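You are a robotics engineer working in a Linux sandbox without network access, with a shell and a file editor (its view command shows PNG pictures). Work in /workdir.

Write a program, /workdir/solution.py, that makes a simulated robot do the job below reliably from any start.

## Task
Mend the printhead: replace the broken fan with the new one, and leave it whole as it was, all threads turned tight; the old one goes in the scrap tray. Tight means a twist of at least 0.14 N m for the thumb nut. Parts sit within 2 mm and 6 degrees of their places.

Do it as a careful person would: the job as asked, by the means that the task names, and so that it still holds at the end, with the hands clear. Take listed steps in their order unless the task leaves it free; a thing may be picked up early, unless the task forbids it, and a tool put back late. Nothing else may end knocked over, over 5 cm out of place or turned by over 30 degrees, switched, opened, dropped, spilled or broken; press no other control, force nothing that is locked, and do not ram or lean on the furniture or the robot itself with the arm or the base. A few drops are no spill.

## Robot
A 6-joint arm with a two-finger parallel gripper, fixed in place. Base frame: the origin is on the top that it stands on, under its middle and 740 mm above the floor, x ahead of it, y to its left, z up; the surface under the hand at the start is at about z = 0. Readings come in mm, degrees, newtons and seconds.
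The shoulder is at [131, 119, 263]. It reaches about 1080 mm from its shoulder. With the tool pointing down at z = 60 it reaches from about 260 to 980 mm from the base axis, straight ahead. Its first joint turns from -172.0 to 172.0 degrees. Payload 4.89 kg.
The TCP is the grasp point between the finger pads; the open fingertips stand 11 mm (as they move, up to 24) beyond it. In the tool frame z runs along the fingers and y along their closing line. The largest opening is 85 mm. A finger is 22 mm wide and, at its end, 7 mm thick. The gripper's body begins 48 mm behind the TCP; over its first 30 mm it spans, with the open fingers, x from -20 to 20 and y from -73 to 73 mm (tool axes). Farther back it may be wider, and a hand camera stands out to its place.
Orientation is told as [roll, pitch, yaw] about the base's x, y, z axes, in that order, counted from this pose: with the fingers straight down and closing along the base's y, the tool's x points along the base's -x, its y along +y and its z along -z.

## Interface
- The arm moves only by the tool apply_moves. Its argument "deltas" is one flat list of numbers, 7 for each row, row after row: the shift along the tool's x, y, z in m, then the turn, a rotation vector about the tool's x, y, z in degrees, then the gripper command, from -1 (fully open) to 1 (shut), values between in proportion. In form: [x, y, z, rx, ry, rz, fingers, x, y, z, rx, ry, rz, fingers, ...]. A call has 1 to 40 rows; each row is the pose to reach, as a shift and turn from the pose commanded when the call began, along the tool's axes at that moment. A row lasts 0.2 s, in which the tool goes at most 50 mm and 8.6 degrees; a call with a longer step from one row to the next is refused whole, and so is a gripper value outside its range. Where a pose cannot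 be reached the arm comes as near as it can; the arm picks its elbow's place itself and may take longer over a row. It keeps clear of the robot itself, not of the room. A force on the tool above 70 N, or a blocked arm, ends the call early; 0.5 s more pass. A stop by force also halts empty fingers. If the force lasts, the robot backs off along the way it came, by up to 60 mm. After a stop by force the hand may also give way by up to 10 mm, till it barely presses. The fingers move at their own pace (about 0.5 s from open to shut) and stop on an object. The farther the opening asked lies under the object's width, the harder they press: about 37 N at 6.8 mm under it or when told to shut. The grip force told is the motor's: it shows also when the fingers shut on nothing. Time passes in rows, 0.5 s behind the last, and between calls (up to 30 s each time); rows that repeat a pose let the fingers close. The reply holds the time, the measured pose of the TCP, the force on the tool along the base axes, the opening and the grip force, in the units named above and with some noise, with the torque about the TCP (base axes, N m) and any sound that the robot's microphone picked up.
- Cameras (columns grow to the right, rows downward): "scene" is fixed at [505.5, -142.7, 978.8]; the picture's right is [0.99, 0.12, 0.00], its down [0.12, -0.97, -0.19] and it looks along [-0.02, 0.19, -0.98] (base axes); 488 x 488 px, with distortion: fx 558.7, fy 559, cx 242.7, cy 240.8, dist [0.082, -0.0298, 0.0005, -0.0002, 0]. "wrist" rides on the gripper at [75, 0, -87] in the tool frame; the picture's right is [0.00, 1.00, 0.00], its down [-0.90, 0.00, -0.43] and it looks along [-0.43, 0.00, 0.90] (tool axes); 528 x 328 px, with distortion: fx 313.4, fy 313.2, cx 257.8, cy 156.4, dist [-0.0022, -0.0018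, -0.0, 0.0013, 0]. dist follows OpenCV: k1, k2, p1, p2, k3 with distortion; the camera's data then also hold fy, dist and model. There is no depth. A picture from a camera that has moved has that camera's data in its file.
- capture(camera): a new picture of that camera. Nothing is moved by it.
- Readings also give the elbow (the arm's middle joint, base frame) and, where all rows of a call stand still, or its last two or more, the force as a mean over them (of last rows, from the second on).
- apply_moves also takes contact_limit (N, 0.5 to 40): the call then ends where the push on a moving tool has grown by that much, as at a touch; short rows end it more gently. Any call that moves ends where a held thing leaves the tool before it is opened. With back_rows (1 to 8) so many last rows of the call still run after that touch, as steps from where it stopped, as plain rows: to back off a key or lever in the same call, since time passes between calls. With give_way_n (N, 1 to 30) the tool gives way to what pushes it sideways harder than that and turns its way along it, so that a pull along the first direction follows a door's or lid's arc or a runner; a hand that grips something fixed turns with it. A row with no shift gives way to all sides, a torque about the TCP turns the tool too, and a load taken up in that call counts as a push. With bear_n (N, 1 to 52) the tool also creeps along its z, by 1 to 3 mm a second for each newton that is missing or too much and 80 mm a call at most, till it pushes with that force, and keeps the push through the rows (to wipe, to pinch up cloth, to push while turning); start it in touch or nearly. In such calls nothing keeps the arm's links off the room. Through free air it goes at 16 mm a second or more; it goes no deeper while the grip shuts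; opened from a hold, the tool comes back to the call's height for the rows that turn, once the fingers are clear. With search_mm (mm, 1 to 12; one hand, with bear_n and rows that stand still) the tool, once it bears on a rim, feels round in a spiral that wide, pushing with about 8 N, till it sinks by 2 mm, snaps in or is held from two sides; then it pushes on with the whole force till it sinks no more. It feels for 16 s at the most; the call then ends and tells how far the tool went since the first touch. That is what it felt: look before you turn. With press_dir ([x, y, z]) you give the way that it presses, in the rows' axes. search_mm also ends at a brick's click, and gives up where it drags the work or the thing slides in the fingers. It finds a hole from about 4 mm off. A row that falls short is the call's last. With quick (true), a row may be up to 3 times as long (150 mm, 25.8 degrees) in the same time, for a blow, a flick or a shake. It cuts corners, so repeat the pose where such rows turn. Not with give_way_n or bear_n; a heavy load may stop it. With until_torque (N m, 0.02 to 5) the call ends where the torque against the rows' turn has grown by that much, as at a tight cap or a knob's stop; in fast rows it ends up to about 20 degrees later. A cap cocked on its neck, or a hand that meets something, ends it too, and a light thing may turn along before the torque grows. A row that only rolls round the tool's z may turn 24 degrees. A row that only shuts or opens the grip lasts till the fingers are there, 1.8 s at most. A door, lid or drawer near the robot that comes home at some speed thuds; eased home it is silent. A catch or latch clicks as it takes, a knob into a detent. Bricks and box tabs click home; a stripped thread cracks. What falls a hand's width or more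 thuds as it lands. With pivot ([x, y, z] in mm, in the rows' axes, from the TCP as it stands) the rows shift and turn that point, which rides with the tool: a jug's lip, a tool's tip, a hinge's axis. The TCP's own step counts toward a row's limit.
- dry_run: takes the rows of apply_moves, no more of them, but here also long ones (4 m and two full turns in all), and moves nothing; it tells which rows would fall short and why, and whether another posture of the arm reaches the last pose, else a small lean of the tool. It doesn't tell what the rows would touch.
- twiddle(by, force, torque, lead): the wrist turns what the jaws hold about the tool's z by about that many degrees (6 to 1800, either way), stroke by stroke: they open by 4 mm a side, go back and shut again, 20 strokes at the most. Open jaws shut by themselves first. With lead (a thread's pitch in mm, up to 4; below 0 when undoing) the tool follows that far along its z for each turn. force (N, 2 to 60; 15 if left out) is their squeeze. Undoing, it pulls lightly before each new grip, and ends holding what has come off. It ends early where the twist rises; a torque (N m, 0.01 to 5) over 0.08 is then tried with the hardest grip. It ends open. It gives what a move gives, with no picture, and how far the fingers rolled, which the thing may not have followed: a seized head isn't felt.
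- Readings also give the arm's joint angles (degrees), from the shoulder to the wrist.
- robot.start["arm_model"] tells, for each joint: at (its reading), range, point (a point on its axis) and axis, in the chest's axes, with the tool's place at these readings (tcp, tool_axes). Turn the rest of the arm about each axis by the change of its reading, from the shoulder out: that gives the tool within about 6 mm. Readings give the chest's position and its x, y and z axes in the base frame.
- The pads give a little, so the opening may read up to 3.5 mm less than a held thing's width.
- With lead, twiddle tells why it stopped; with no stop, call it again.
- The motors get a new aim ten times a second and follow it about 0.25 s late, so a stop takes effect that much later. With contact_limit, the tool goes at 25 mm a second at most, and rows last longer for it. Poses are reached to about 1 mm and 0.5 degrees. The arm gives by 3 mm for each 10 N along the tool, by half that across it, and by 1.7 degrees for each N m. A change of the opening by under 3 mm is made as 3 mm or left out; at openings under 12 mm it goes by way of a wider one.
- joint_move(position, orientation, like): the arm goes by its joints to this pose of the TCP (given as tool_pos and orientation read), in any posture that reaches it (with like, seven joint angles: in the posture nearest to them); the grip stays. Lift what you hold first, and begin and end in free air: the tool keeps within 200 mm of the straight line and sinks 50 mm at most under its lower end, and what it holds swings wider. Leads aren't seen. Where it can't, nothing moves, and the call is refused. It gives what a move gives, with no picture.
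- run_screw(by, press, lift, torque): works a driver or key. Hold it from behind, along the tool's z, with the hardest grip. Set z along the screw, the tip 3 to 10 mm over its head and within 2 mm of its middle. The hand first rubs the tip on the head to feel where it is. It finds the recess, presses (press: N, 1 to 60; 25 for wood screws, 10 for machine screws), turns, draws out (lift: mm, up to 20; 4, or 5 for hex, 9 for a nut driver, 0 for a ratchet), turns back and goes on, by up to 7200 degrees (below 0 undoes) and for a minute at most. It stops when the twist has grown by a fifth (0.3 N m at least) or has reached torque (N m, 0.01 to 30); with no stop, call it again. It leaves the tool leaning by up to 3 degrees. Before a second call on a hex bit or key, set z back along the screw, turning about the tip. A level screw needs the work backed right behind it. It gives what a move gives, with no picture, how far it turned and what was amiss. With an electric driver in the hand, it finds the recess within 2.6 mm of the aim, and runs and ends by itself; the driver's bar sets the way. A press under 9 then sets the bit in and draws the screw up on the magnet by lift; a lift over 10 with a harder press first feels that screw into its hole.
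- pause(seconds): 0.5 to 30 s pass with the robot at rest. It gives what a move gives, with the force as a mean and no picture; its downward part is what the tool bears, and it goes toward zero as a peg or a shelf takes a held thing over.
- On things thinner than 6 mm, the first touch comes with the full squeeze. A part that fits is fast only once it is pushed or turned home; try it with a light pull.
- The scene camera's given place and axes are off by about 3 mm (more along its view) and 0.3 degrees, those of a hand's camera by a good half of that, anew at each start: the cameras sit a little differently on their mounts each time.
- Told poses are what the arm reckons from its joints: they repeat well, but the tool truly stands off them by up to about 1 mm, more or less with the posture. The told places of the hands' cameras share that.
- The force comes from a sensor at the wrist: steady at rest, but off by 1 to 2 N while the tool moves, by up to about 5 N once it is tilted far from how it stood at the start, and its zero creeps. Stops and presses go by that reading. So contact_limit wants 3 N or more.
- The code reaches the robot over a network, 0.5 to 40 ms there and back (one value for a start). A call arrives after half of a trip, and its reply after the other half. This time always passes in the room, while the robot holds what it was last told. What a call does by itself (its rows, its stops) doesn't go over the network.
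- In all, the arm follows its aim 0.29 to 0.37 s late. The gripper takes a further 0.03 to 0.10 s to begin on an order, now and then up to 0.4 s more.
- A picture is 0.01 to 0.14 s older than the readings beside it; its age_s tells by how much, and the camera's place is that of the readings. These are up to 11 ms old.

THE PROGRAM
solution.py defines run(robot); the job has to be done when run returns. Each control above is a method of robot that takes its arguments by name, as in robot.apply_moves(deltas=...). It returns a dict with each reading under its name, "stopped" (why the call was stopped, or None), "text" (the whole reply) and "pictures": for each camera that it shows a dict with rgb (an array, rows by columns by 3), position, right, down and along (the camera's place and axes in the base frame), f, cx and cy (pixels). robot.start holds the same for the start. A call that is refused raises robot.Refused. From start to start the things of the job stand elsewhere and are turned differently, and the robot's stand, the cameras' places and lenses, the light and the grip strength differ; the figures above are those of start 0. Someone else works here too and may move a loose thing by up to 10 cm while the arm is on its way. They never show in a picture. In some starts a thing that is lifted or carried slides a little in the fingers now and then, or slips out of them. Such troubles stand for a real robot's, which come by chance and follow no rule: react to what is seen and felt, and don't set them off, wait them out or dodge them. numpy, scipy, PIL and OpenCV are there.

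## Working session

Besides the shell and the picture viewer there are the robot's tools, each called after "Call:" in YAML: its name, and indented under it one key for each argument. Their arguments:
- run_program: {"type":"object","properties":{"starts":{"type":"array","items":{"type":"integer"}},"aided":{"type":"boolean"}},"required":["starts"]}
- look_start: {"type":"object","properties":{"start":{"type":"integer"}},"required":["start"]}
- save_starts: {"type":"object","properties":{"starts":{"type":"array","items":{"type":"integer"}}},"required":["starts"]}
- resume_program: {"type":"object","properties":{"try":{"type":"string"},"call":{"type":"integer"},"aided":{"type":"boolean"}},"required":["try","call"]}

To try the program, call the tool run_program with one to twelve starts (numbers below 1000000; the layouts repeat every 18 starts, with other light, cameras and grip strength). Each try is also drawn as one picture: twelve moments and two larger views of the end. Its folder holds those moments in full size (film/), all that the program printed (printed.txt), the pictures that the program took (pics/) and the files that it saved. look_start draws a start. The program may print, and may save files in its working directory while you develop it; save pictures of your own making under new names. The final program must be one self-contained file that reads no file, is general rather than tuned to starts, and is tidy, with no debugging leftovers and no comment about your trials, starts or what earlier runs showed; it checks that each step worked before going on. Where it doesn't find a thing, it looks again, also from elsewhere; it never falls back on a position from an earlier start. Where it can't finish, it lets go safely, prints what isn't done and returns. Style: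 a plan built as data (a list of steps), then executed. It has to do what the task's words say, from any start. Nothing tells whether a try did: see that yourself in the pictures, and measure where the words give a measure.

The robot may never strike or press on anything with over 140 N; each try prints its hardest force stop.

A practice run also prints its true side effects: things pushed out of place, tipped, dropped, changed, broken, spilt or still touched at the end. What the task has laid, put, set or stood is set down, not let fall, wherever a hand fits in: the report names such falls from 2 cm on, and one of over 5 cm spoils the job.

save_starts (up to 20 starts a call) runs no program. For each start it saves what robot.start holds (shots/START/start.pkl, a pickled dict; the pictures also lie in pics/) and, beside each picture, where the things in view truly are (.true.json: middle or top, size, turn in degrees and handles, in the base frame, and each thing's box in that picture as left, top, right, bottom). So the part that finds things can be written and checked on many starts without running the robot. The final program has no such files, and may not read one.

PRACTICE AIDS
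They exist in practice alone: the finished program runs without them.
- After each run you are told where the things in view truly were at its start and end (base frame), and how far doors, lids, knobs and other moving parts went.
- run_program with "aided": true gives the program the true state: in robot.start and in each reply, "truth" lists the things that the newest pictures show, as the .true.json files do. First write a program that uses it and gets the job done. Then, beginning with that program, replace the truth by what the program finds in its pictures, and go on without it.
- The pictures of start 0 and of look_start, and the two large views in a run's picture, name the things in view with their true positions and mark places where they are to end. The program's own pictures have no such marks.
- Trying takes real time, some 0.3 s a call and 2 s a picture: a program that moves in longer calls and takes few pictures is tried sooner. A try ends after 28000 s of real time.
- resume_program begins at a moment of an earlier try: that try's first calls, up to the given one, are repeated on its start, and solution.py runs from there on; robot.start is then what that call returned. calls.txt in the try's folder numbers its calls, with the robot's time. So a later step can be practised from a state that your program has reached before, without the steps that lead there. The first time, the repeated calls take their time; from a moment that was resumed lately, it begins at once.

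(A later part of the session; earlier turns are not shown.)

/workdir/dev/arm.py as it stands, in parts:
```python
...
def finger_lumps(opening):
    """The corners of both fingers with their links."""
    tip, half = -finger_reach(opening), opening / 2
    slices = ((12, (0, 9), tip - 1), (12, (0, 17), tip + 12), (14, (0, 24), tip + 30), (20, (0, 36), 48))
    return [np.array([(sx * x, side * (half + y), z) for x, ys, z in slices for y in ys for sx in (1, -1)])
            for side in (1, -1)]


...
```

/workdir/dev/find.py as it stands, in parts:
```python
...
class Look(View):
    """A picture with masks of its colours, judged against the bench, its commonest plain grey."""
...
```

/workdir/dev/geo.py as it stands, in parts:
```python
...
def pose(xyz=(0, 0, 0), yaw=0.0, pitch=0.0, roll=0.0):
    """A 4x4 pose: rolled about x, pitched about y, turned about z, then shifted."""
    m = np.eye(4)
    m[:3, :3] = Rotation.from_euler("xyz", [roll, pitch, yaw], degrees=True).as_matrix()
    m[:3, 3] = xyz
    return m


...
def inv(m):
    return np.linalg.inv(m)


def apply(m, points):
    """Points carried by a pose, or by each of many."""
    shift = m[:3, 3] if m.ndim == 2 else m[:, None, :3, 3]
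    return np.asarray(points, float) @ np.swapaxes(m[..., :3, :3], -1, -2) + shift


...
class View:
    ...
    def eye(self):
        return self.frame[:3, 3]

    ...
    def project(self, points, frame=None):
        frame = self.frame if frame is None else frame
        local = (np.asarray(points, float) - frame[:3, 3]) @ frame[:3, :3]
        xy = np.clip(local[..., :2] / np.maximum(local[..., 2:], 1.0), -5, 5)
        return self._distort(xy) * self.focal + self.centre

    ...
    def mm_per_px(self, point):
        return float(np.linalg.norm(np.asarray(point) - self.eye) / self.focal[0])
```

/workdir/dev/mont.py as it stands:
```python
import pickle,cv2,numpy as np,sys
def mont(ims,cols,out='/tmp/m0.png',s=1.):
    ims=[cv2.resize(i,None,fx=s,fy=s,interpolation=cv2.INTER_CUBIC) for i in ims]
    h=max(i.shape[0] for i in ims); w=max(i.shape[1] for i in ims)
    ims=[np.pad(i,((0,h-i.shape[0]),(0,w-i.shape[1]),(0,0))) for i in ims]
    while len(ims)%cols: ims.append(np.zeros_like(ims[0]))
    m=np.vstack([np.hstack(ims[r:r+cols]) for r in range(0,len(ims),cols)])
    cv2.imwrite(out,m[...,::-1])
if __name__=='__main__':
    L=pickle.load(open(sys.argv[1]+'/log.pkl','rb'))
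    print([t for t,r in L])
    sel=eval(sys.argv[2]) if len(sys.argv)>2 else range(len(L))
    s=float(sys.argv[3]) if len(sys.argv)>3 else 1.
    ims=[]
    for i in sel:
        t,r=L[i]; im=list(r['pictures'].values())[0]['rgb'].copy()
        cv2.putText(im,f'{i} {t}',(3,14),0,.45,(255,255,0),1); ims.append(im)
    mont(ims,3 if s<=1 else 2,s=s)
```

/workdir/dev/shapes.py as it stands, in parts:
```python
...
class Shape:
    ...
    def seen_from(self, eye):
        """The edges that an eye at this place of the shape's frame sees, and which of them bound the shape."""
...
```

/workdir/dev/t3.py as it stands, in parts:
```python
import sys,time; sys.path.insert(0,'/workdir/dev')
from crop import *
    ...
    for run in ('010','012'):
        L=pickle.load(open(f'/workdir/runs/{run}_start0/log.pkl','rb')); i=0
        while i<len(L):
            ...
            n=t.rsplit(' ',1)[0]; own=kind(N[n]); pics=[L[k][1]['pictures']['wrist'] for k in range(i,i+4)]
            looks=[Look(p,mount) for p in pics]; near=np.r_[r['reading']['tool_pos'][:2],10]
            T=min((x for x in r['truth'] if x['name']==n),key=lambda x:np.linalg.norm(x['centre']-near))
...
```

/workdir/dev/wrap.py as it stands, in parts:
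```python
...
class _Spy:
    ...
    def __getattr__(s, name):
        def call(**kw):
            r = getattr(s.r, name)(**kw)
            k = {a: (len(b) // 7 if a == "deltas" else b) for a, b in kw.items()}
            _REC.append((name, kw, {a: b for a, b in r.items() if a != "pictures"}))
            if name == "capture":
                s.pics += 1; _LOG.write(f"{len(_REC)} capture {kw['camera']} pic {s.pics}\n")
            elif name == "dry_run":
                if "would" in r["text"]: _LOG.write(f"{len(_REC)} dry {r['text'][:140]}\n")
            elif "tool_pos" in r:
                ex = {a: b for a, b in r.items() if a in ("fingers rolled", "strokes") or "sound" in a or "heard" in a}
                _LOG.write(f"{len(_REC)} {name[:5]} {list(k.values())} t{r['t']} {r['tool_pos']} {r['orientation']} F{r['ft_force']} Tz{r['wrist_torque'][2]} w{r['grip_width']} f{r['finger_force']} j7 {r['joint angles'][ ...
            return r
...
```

View /tmp/m0.png

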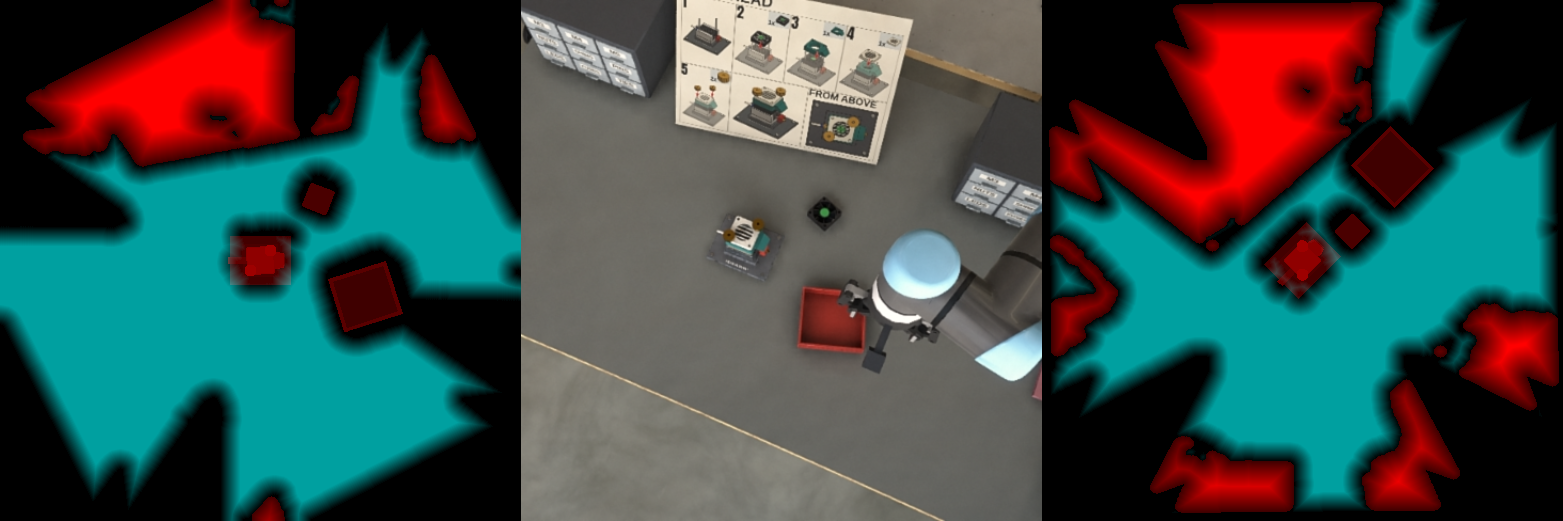

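Call:
run_program:
  starts: [3,7,1,2]
  aided: true

```text
start 3: the program ran to its end; ended at 989 s after 295 calls; force stops 0; side effects: none; picture: runs/014_start3/film.png
truly, at the start (base frame, mm): new fan middle [303.0, 674.0, 8.0], turned -111.0 degrees; fan duct middle [180.0, 780.0, 68.0], turned -90.0 degrees; fan guard middle [180.0, 790.0, 79.0], turned -90.0 degrees; thumb nut middle [200.0, 770.0, 91.0], turned -90.0 degrees; thumb nut middle [160.0, 810.0, 91.0], turned -90.0 degrees; broken fan middle [180.0, 790.0, 54.0], turned -90.0 degrees; scrap tray top [108.0, 581.0, 4.0], turned 18.0 degrees; scrap tray middle [108.0, 581.0, 15.0], turned 18.0 degrees; stepper driver middle [145.0, 176.0, 18.0], turned -90.0 degrees; stepper driver middle [195.0, 176.0, 18.0], turned -90.0 degrees
truly, at the end (base frame, mm): new fan middle [180.0, 790.0, 53.0], turned -90.0 degrees; fan duct middle [180.0, 781.0, 68.0], turned -90.0 degrees; fan guard middle [180.0, 790.0, 79.0], turned -90.0 degrees; thumb nut middle [200.0, 770.0, 91.0], turned 9.0 degrees; thumb nut middle [160.0, 810.0, 91.0], turned 7.0 degrees; broken fan middle [109.0, 582.0, 12.0], turned -162.0 degrees; scrap tray top [108.0, 581.0, 4.0], turned 18.0 degrees; scrap tray middle [108.0, 581.0, 15.0], turned 18.0 degrees; leaflet middle [501.0, 841.0, 133.0], turned -80.0 degrees
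done: find the printhead
done: feel the bench's height
done: measure the printhead
done: find the scrap tray
done: find the new fan
done: undo the first nut
done: lay the first nut aside
done: undo the second nut
done: lay the second nut aside
done: take the guard off
done: take the duct off
done: put the broken fan in the scrap tray
done: fit the new fan
done: fit the duct
done: fit the guard
done: tighten the first nut
done: tighten the second nut
done: inspect the printhead

start 7: the program ran to its end; ended at 980 s after 261 calls; force stops 0; side effects: none; picture: runs/014_start7/film.png
truly, at the start (base frame, mm): new fan middle [546.0, -333.0, 8.0], turned 45.0 degrees; fan duct middle [495.0, -240.0, 68.0], turned -45.0 degrees; fan guard middle [488.0, -233.0, 79.0], turned -45.0 degrees; thumb nut middle [516.0, -233.0, 91.0], turned -45.0 degrees; thumb nut middle [460.0, -233.0, 91.0], turned -45.0 degrees; broken fan middle [488.0, -233.0, 54.0], turned -45.0 degrees; scrap tray top [675.0, -414.0, 4.0], turned -45.0 degrees; leaflet middle [714.0, -145.0, 133.0], turned -49.0 degrees; scrap tray middle [675.0, -414.0, 15.0], turned -45.0 degrees
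truly, at the end (base frame, mm): new fan middle [488.0, -233.0, 53.0], turned 45.0 degrees; fan duct middle [495.0, -240.0, 68.0], turned -45.0 degrees; fan guard middle [488.0, -234.0, 79.0], turned -45.0 degrees; thumb nut middle [516.0, -233.0, 91.0], turned 149.0 degrees; thumb nut middle [460.0, -233.0, 91.0], turned 50.0 degrees; broken fan middle [676.0, -414.0, 12.0], turned -45.0 degrees; scrap tray top [675.0, -414.0, 4.0], turned -45.0 degrees; leaflet middle [714.0, -145.0, 133.0], turned -49.0 degrees; scrap tray middle [675.0, -414.0, 15.0], turned -45.0 degrees
done: find the printhead
done: feel the bench's height
done: measure the printhead
done: find the scrap tray
done: find the new fan
done: undo the first nut
done: lay the first nut aside
done: undo the second nut
done: lay the second nut aside
done: take the guard off
done: take the duct off
done: put the broken fan in the scrap tray
done: fit the new fan
done: fit the duct
done: fit the guard
done: tighten the first nut
done: tighten the second nut
done: inspect the printhead

start 1: the program ran to its end; ended at 1165 s after 350 calls; force stops 0; side effects: none; picture: runs/014_start1/film.png
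truly, at the start (base frame, mm): new fan middle [373.0, 279.0, 8.0], turned -33.0 degrees; fan duct middle [420.0, 130.0, 68.0], turned 0.0 degrees; fan guard middle [410.0, 130.0, 79.0], turned 0.0 degrees; thumb nut middle [430.0, 150.0, 91.0], turned 0.0 degrees; thumb nut middle [390.0, 110.0, 91.0], turned 0.0 degrees; broken fan middle [410.0, 130.0, 54.0], turned 0.0 degrees; scrap tray top [632.0, 158.0, 4.0], turned 70.0 degrees; scrap tray middle [632.0, 158.0, 15.0], turned 70.0 degrees
truly, at the end (base frame, mm): new fan middle [410.0, 130.0, 53.0], turned -90.0 degrees; fan duct middle [420.0, 130.0, 68.0], turned 0.0 degrees; fan guard middle [410.0, 130.0, 79.0], turned 0.0 degrees; thumb nut middle [430.0, 150.0, 91.0], turned 112.0 degrees; thumb nut middle [390.0, 110.0, 91.0], turned 103.0 degrees; broken fan middle [633.0, 160.0, 12.0], turned 70.0 degrees; scrap tray top [632.0, 158.0, 4.0], turned 70.0 degrees; scrap tray middle [632.0, 158.0, 15.0], turned 70.0 degrees; leaflet middle [482.0, 446.0, 133.0], turned 5.0 degrees
done: find the printhead
done: feel the bench's height
done: measure the printhead
done: find the scrap tray
find the new fan: the new fan is nowhere to be seen
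done: find the new fan
done: undo the first nut
done: lay the first nut aside
done: undo the second nut
done: lay the second nut aside
done: take the guard off
done: take the duct off
done: put the broken fan in the scrap tray
done: fit the new fan
done: fit the duct
done: fit the guard
done: tighten the first nut
done: tighten the second nut
done: inspect the printhead

start 2: the program ran to its end; ended at 83 s after 44 calls; force stops 14, the hardest at 98 N; side effects: none; picture: runs/014_start2/film.png
truly, at the start (base frame, mm): new fan middle [64.0, -517.0, 8.0], turned -40.0 degrees; fan duct middle [180.0, -469.0, 68.0], turned -90.0 degrees; fan guard middle [180.0, -460.0, 79.0], turned -90.0 degrees; thumb nut middle [200.0, -480.0, 91.0], turned -90.0 degrees; thumb nut middle [160.0, -440.0, 91.0], turned -90.0 degrees; broken fan middle [180.0, -460.0, 54.0], turned -90.0 degrees; scrap tray top [166.0, -688.0, 4.0], turned -6.0 degrees; scrap tray middle [166.0, -688.0, 15.0], turned -6.0 degrees; leaflet middle [414.0, -479.0, 133.0], turned -99.0 degrees
truly, at the end (base frame, mm): new fan middle [64.0, -517.0, 8.0], turned -40.0 degrees; fan duct middle [180.0, -469.0, 68.0], turned -90.0 degrees; fan guard middle [180.0, -460.0, 79.0], turned -90.0 degrees; thumb nut middle [200.0, -480.0, 91.0], turned -90.0 degrees; thumb nut middle [160.0, -440.0, 91.0], turned -90.0 degrees; broken fan middle [180.0, -460.0, 54.0], turned -90.0 degrees; scrap tray top [166.0, -688.0, 4.0], turned -6.0 degrees; thing middle [490.0, -39.0, 83.0], turned 92.0 degrees; leaflet middle [414.0, -479.0, 133.0], turned -99.0 degrees
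done: find the printhead
done: feel the bench's height
done: measure the printhead
done: find the scrap tray
find the new fan: the arm fell short of a pose
find the new fan: the arm fell short of a pose
find the new fan: the arm fell short of a pose
find the new fan: the arm fell short of a pose
find the new fan: the arm fell short of a pose
find the new fan: the arm fell short of a pose
find the new fan: the arm fell short of a pose
find the new fan: the arm fell short of a pose
find the new fan: the arm fell short of a pose
find the new fan: the arm fell short of a pose
find the new fan: the arm fell short of a pose
find the new fan: the arm fell short of a pose
find the new fan: the arm fell short of a pose
find the new fan: the arm fell short of a pose
Not done: find the new fan; undo the first nut; lay the first nut aside; undo the second nut; lay the second nut aside; take the guard off; take the duct off; put the broken fan in the scrap tray; fit the new fan; fit the duct; fit the guard; tighten the first nut; tighten the second nut; inspect the printhead
```

```bash
cd /workdir; cut -c1-230 runs/014_start2/trace.txt | sed -n 25,60p; echo; cut -c1-200 runs/014_start1/trace.txt | grep -E "#|==" | head -30
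```

```text
23 capture wrist pic 9
   # calibrate [-0.19 -1.05 -1.01  0.02 -0.01  0.05] [ 179.35 -458.79   -0.31   -0.14    0.11  -89.9 ] 0.93
== done: measure the printhead
24 apply [13] t45.7 [166.6, -681.8, 200.2] [0.0, 0.4, 28.0] F[-0.5, 0.0, 0.0] Tz0.01 w84.7 f0.0 j7 -120.2  
25 capture wrist pic 10
26 apply [21] t50.6 [165.4, -682.6, 199.9] [0.3, 0.2, -92.4] F[-0.3, -0.1, 0.0] Tz-0.01 w84.7 f0.1 j7 -0.2  
27 capture wrist pic 11
28 apply [21] t55.5 [165.1, -681.3, 199.2] [0.2, 0.2, 147.5] F[-0.2, 0.0, -0.1] Tz-0.01 w84.7 f0.0 j7 120.1  
29 capture wrist pic 12
   # identify tray [ 165.27 -686.98   14.22] yaw -6.2 tilt 0.2 merit 0.86 TRUE [([166.0, -688.0, 15.0], -6.0, 0)]
== done: find the scrap tray
30 apply [29] t62.5 [482.9, -129.1, 169.9] [-4.1, 0.0, -154.7] F[0.0, -0.6, 4.3] Tz-0.02 w86.0 f1.9 j7 118.9  stopped in row 28: the force on the tool passed its limit at 91 N (the read
== find the new fan: the arm fell short of a pose
31 apply [6] t64.0 [484.7, -131.0, 169.6] [-4.5, -0.1, -154.5] F[-1.8, 0.4, -0.5] Tz-0.02 w85.7 f0.3 j7 118.6  stopped in row 5: the force on the tool passed its limit at 96 N (the readi
== find the new fan: the arm fell short of a pose
32 apply [6] t65.4 [483.3, -127.9, 169.1] [-2.5, 0.2, -154.7] F[2.4, 2.0, 8.2] Tz-0.1 w84.7 f0.0 j7 119.4  stopped in row 5: the force on the tool passed its limit at 94 N (the readi
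== find the new fan: the arm fell short of a pose
33 apply [6] t66.8 [483.0, -128.0, 169.2] [-3.1, 0.3, -154.7] F[0.0, -1.6, 7.9] Tz-0.03 w85.3 f0.0 j7 119.1  stopped in row 5: the force on the tool passed its limit at 80 N (the readi
== find the new fan: the arm fell short of a pose
34 apply [6] t68.2 [483.0, -128.2, 169.2] [-3.2, 0.2, -154.6] F[-0.4, -0.8, 9.3] Tz-0.02 w85.3 f0.1 j7 119.1  stopped in row 5: the force on the tool passed its limit at 80 N (the readi
== find the new fan: the arm fell short of a pose
35 apply [6] t69.6 [483.0, -128.3, 169.2] [-3.2, 0.1, -154.6] F[-0.9, -1.4, 9.4] Tz0.01 w85.3 f0.2 j7 119.1  stopped in row 5: the force on the tool passed its limit at 81 N (the readi
== find the new fan: the arm fell short of a pose
36 apply [6] t71.0 [482.9, -128.4, 169.3] [-3.2, 0.1, -154.5] F[-0.6, -0.8, 9.5] Tz0.0 w85.3 f0.1 j7 119.0  stopped in row 5: the force on the tool passed its limit at 81 N (the readi
== find the new fan: the arm fell short of a pose
37 apply [6] t72.4 [482.9, -128.4, 169.2] [-3.3, 0.1, -154.5] F[-0.8, -0.9, 9.3] Tz0.02 w85.3 f0.0 j7 118.9  stopped in row 5: the force on the tool passed its limit at 81 N (the readi
== find the new fan: the arm fell short of a pose
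38 apply [6] t73.8 [483.4, -129.0, 168.5] [-3.3, 0.0, -154.4] F[2.2, -1.6, 8.1] Tz-0.02 w84.3 f0.0 j7 118.9  stopped in row 5: the force on the tool passed its limit at 97 N (the readi
== find the new fan: the arm fell short of a pose
39 apply [6] t75.5 [483.1, -129.1, 167.5] [-2.7, 0.1, -154.8] F[3.5, -4.7, 7.8] Tz-0.12 w84.0 f0.0 j7 119.4  stopped in row 5: the force on the tool passed its limit at 90 N (the readi
== find the new fan: the arm fell short of a pose
40 apply [6] t77.0 [483.3, -129.4, 167.0] [-3.7, 0.1, -154.6] F[0.8, -0.5, 11.5] Tz0.06 w84.0 f0.0 j7 118.8  stopped in row 5: the force on the tool passed its limit at 94 N (the readi
== find the new fan: the arm fell short of a pose
41 apply [6] t79.0 [484.3, -130.4, 168.0] [-2.9, 0.1, -155.0] F[0.4, -2.1, 10.0] Tz-0.06 w84.3 f0.1 j7 119.4  stopped in row 5: the force on the tool passed its limit at 95 N (the readi
== find the new fan: the arm fell short of a pose
42 apply [6] t80.5 [484.2, -130.3, 168.0] [-2.9, 0.1, -155.0] F[1.2, -2.5, 11.9] Tz-0.08 w84.3 f0.1 j7 119.4  stopped in row 5: the force on the tool passed its limit at 89 N (the readi

== done: find the printhead
   # spot [409.54  20.48  23.8 ] 1.76
== done: feel the bench's height
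   # calibrate [-0.35 -0.54  0.94 -0.15 -0.06 -0.01] [409.76 130.29  -0.6   -0.06   0.05  -0.22] 0.93
== done: measure the printhead
   # identify tray [631.82 157.59  14.11] yaw 69.9 tilt 0.1 merit 0.82 TRUE [([632.0, 158.0, 15.0], 70.0, 0)]
== done: find the scrap tray
   # identify new fan [371.04 279.01  16.53] yaw 151.0 tilt 37.9 merit 0.27 TRUE [([373.0, 279.0, 8.0], -33.0, 0)]
   # identify new fan [403.8  162.55  17.72] yaw -176.8 tilt 88.4 merit 0.27 TRUE [([373.0, 279.0, 8.0], -33.0, 0)]
   # identify new fan [606.69 402.21  85.39] yaw -78.5 tilt 113.2 merit 0.13 TRUE [([373.0, 279.0, 8.0], -33.0, 0)]
   # identify new fan [671.36 210.62  24.12] yaw 55.1 tilt 99.4 merit 0.21 TRUE [([373.0, 279.0, 8.0], -33.0, 0)]
   # identify new fan [363.56 270.02  27.51] yaw 134.9 tilt 102.2 merit 0.26 TRUE [([373.0, 279.0, 8.0], -33.0, 0)]
   # identify new fan [644.8  220.01  31.82] yaw 70.1 tilt 79.1 merit 0.26 TRUE []
   # identify new fan [392.59 171.58  27.4 ] yaw -106.7 tilt 79.8 merit 0.27 TRUE [([373.0, 279.0, 8.0], -33.0, 0)]
   # identify new fan [370.   267.29  27.31] yaw -110.7 tilt 104.1 merit 0.32 TRUE [([373.0, 279.0, 8.0], -33.0, 0)]
   # identify new fan [  68.93 -204.91   81.82] yaw 110.3 tilt 82.5 merit 0.11 TRUE []
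== find the new fan: the new fan is nowhere to be seen
   # identify new fan [372.34 279.85  10.11] yaw 55.5 tilt 6.2 merit 0.43 TRUE [([373.0, 279.0, 8.0], -33.0, 0)]
== done: find the new fan
   # nut on stud (20, 20) [430.06 150.11  90.81] yaw -0.2 tilt 0.8 merit 0.80 TRUE [([430.0, 150.0, 91.0], 0.0, 0), ([390.0, 110.0, 91.0], 0.0, 0)]
   # nut on stud (20, 20) [430.13 150.21  93.44] yaw -0.2 tilt 0.3 merit 0.93 TRUE [([430.0, 150.0, 93.0], -130.0, 0), ([390.0, 110.0, 91.0], 0.0, 0)]
   # nut on stud (20, 20) [430.18 150.3   95.51] yaw -0.0 tilt 0.4 merit 0.89 TRUE [([430.0, 150.0, 96.0], 100.0, 0), ([390.0, 110.0, 91.0], 0.0, 0)]
   # held nut 1 [430.37 149.86 111.39] yaw 157.8 tilt 0.8 merit 0.98 [ -0.11  -0.6  -20.62  -0.06  -0.38   0.  ] TRUE [([430.0, 150.0, 111.0], 149.0, 1), ([390.0, 110.0, 91.0], 0.0, 0)]
   # spot [419.16 230.13  27.52] 1.56
   # held nut 1 [419.48 230.52  16.59] yaw 127.8 tilt 0.6 merit 1.00 [  0.3   -0.43 -20.31  -0.08  -0.6   -0.  ] TRUE [([419.0, 230.0, 17.0], 119.0, 1), ([390.0, 110.0, 91.0], 0.0, 0)]
   # confirm nut 1 [419.45 229.99   6.99] yaw 133.4 tilt 0.0 merit 0.97 TRUE [([419.0, 230.0, 8.0], 119.0, 0), ([390.0, 110.0, 91.0], 0.0, 0)]
== done: undo the first nut
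== done: lay the first nut aside
   # nut on stud (-20, -20) [389.87 110.27  90.94] yaw -0.4 tilt 0.5 merit 0.87 TRUE [([419.0, 230.0, 8.0], 119.0, 0), ([390.0, 110.0, 91.0], 0.0, 0)]
   # nut on stud (-20, -20) [389.9  110.29  93.23] yaw -0.2 tilt 0.3 merit 0.92 TRUE [([419.0, 230.0, 8.0], 119.0, 0), ([390.0, 110.0, 93.0], -131.0, 0)]
```

View /workdir/runs/014_start2/film.png

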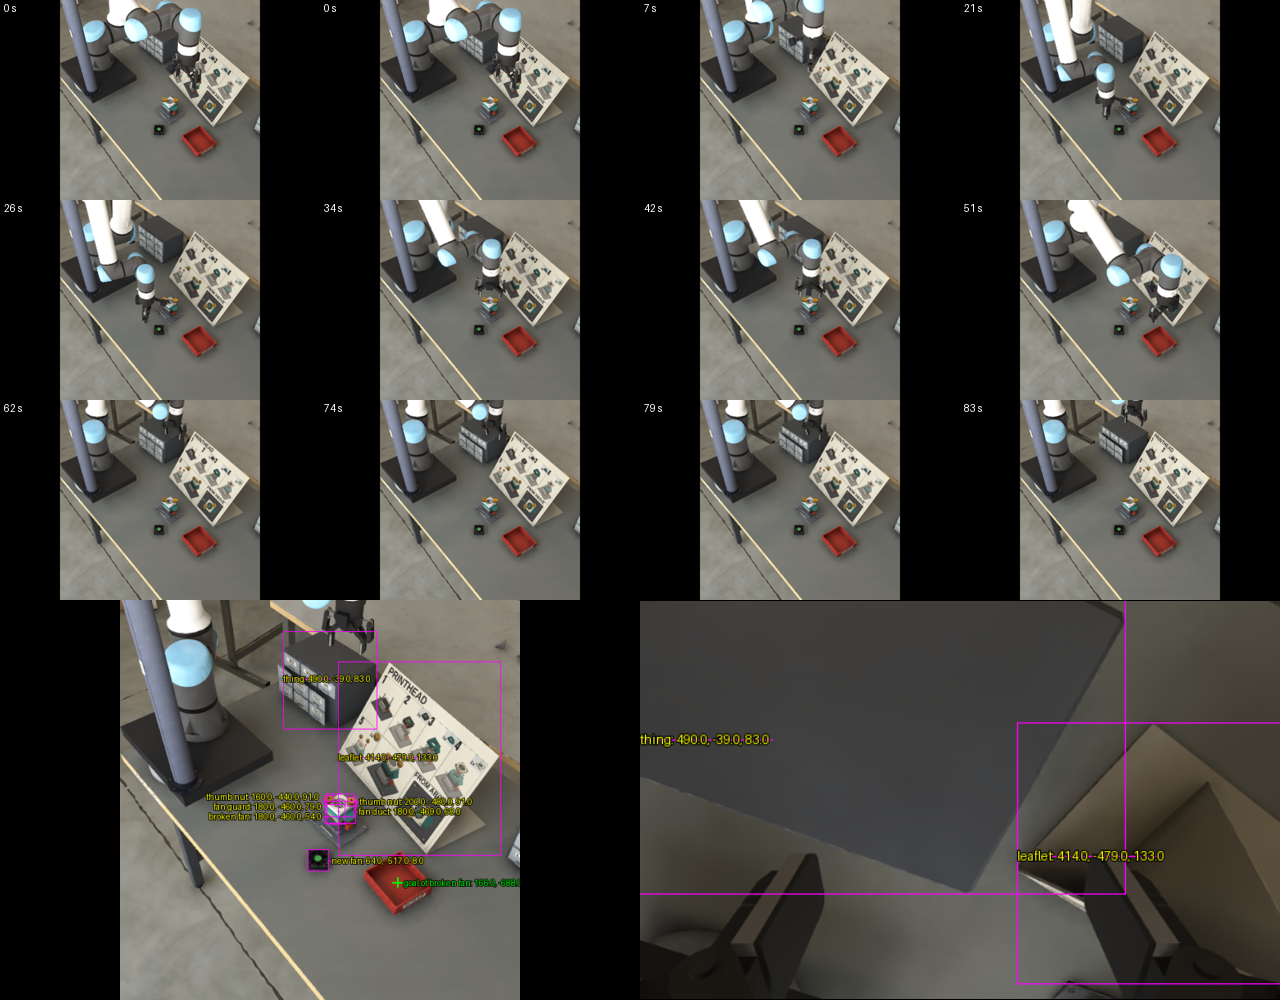

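```bash
cd /workdir; ls runs/014_start2/pics | head -8; cat runs/014_start2/pics/$(ls runs/014_start2/pics | grep json | sed -n 4p) | head -c 700; cat dev/t3.py
cat > dev/rp.py <<'E'
import sys,json,glob,pickle; sys.path.insert(0,'/workdir/dev')
from mont import *
from job import *
import builtins
builtins.note=lambda *a:None
np.set_printoptions(precision=2,suppress=True,linewidth=200)
def load(run):
    """pictures by capture number (1..), the record and the states"""
    d=f'/workdir/runs/{run}'; fs=sorted(glob.glob(d+'/pics/*.png'))[2:]
    rec,state=pickle.load(open(d+'/rec.pkl','rb'))
    return fs,rec,state
def pic(f):
    j=json.load(open(f[:-4]+'.json')); j['rgb']=cv2.imread(f)[...,::-1].copy(); return j
def calls(rec): return [i for i,r in enumerate(rec) if r[0]=='capture']
def look(fs,rec,n,mount=np.eye(4)):
    r=rec[calls(rec)[n-1]]
    p=pic(fs[n-1])
    if r[1]['camera']!='wrist': return Look(p)
    r=r[2]; ro,pi,ya=r['orientation']; h=pose(r['tool_pos'],ya,pi,ro)
    L=Look(p,mount,[apply(h,l) for l in finger_lumps(r['grip_width'])]); L.hand=h; L.truth=r.get('truth'); return L
def overlay(L,own,m,col=(255,0,255),im=None):
    im=L.rgb.astype(np.uint8).copy() if im is None else im
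    e,_=own.shape.seen_from(apply(inv(m),L.eye))
    for u,v in L.project(apply(m,e.points)): 
        if 0<=u<im.shape[1]-1 and 0<=v<im.shape[0]-1: im[int(round(v)),int(round(u))]=col
    return im
def cut(L,im,c,half,S=260,gamma=0.7):
    uv=L.project(np.array([c],float))[0]; h=half/L.mm_per_px(c); s=S/(2*h)
    im=cv2.warpAffine(im.astype(np.uint8),np.array([[s,0,S/2-s*uv[0]],[0,s,S/2-s*uv[1]]]),(S,S),flags=cv2.INTER_CUBIC)
    return (255*(im/255.)**gamma).astype(np.uint8)
def paint(L,*cols):
    pal=[(255,0,0),(0,255,0),(0,0,255),(255,255,0)]; im=L.rgb.copy()*0.6
    for c,p in zip(cols,pal): im[L.masks[c]>0]=p
    return im.astype(np.uint8)
E
cat > /tmp/a.py <<'E'
from rp import *
ims=[]
for run,c,ns in (('014_start2',(64,-517,8),(2,3,4,5)),('014_start1',(373,279,8),(2,3,4,5)),('014_start1',(373,279,8),(13,14,15,15)),('014_start3',(303,674,8),(2,3,4,5))):
    fs,rec,st=load(run)
    for n in ns:
        L=look(fs,rec,n); ims+= [cut(L,L.rgb,c,60,190),cut(L,paint(L,'black','green','bench'),c,60,190,1)]
mont(ims,8)
E
PYTHONPATH=dev python3 /tmp/a.py
```

```text
000_scene.json
000_scene.png
000_wrist.json
000_wrist.png
001_scene.json
001_scene.png
003_wrist.json
003_wrist.png
{"position": [120.1, -514.2, 426.7], "right": [-0.6768, 0.7361, -0.0017], "down": [0.6643, 0.6118, 0.4296], "along": [0.3172, 0.2897, -0.903], "f": 313.4, "cx": 257.8, "cy": 156.4, "fy": 313.2, "dist": [-0.0022, -0.0018, -0.0, 0.0013, 0], "model": "radial", "age_s": 0.017}import sys,time; sys.path.insert(0,'/workdir/dev')
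from crop import *
from find import *
np.set_printoptions(precision=2,suppress=True,linewidth=200)
N={'broken fan':'old fan','fan guard':'guard','thumb nut':'nut','fan duct':'duct','new fan':'new fan'}
def overlay(pic,look,own,m,half,S=300,t=''):
    im,M=crop(pic,m[:3,3],half,S,t)
    e,b=own.shape.seen_from(apply(inv(m),look.eye)); uv=look.project(apply(m,e.points))@M[:,:2].T+M[:,2]
    for p,bb in zip(uv,b): cv2.circle(im,tuple(np.round(p*8).astype(int)),8,(255,0,255) if bb else (0,80,255),-1,cv2.LINE_AA,3)
    return im
if __name__=='__main__':
    mount=nudge([0.22,0.24,-2.26,0.03,0.09,0.07]); ims=[]
    for run in ('010','012'):
        L=pickle.load(open(f'/workdir/runs/{run}_start0/log.pkl','rb')); i=0
        while i<len(L):
            t,r=L[i]
            if t.split()[-1] not in('up','side','over'): i+=1; continue
            n=t.rsplit(' ',1)[0]; own=kind(N[n]); pics=[L[k][1]['pictures']['wrist'] for k in range(i,i+4)]
            looks=[Look(p,mount) for p in pics]; near=np.r_[r['reading']['tool_pos'][:2],10]
            T=min((x for x in r['truth'] if x['name']==n),key=lambda x:np.linalg.norm(x['centre']-near))
            t0=time.time(); m,merit=fit_any_way(looks,own,near,-0.28)
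            tw=refine(looks,own,m@FLIP,(3,3,3,5,5,5))[1]
            print(t,m[:3,3],f'yaw {yaw_of(m):.1f} tilt {tilt_of(m):.1f} foot {own.shape.foot(m):.1f} merit {merit:.2f} twin {tw:.2f}',T['centre'],T['yaw'],T['tilt'],f'{time.time()-t0:.1f}s')
            ims+= [overlay(pics[k],looks[k],own,m,own.width*0.9,t=t) for k in (1,2)]
            i+=4
    mont(ims,4,s=1)Traceback (most recent call last):
  File "/tmp/a.py", line 1, in <module>
    from rp import *
  File "/workdir/dev/rp.py", line 2, in <module>
    from mont import *
  File "/workdir/dev/mont.py", line 1, in <module>
    import pickle,cv2,numpy as np,sys
ModuleNotFoundError: No module named 'cv2'
```

View /tmp/m0.png

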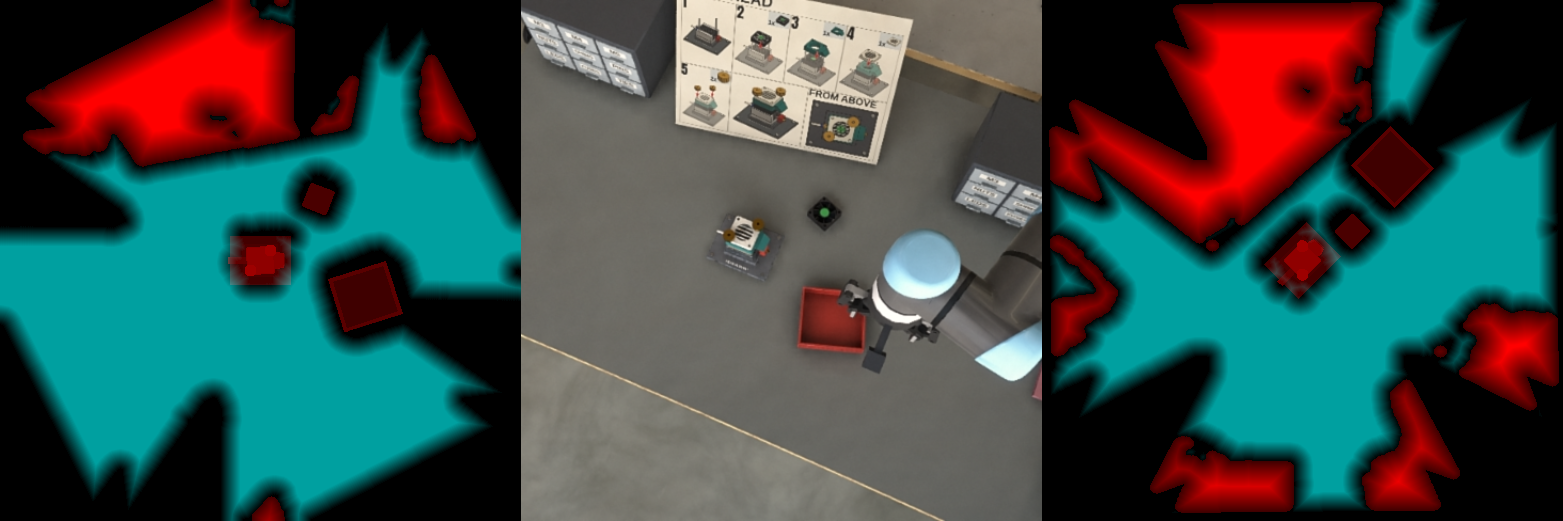

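```bash
cd /workdir; echo $PYTHONPATH; cp /tmp/a.py dev/a.py; python3 dev/a.py
```

```text
  File "/workdir/dev/a.py", line 6, in <module>
    L=look(fs,rec,n); ims+= [cut(L,L.rgb,c,60,190),cut(L,paint(L,'black','green','bench'),c,60,190,1)]
  File "/workdir/dev/rp.py", line 19, in look
    r=r[2]; ro,pi,ya=r['orientation']; h=pose(r['tool_pos'],ya,pi,ro)
                     ~^^^^^^^^^^^^^^^
KeyError: 'orientation'
```

View /tmp/m0.png

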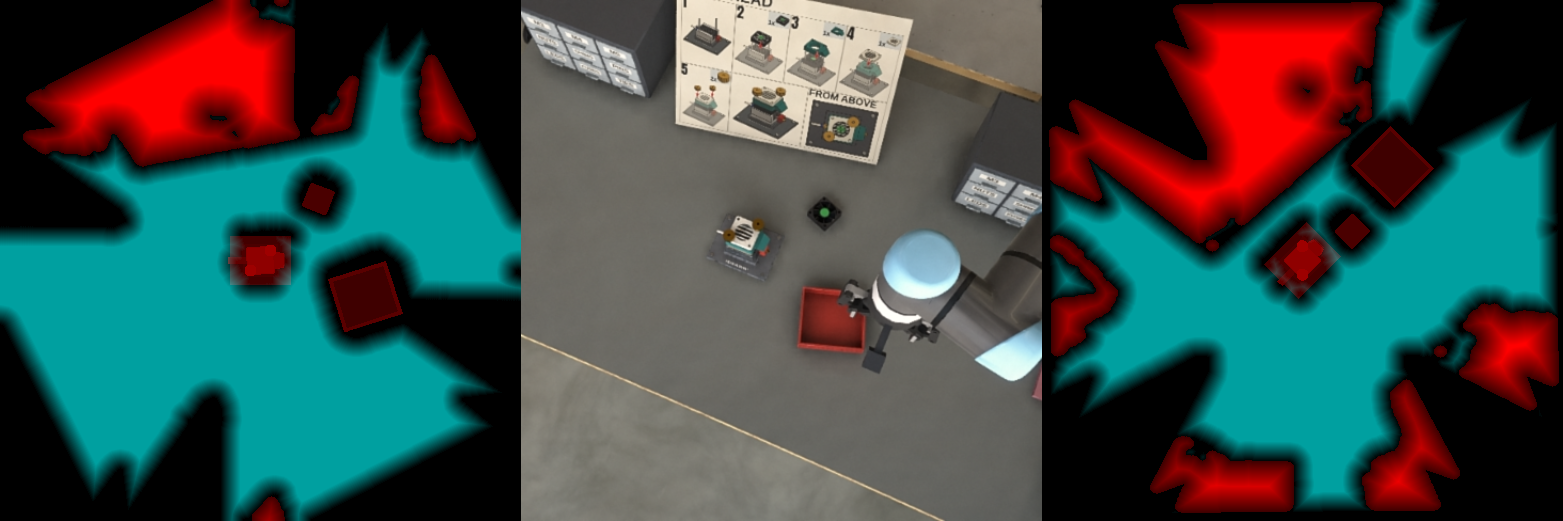

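```bash
cd /workdir; rm /tmp/m0.png; sed -i "s/r=r\[2\]; ro,pi,ya=r\['orientation'\]/T=r[2].get('truth'); r=r[2]['reading']; ro,pi,ya=r['orientation']/; s/L.truth=r.get('truth')/L.truth=T/" dev/rp.py; python3 dev/a.py && echo ok
```

```text
Traceback (most recent call last):
  File "/workdir/dev/a.py", line 6, in <module>
    L=look(fs,rec,n); ims+= [cut(L,L.rgb,c,60,190),cut(L,paint(L,'black','green','bench'),c,60,190,1)]
  File "/workdir/dev/rp.py", line 19, in look
    T=r[2].get('truth'); r=r[2]['reading']; ro,pi,ya=r['orientation']; h=pose(r['tool_pos'],ya,pi,ro)
                           ~~~~^^^^^^^^^^^
KeyError: 'reading'
```

```bash
cd /workdir; python3 - <<'E'
import re
s=open('dev/rp.py').read()
s=s.replace("T=r[2].get('truth'); r=r[2]['reading'];","T=r[2].get('truth'); r=[x[2] for x in rec[:calls(rec)[n-1]] if 'orientation' in x[2]][-1];")
open('dev/rp.py','w').write(s)
E
python3 dev/a.py && echo ok
```

```text
ok
```

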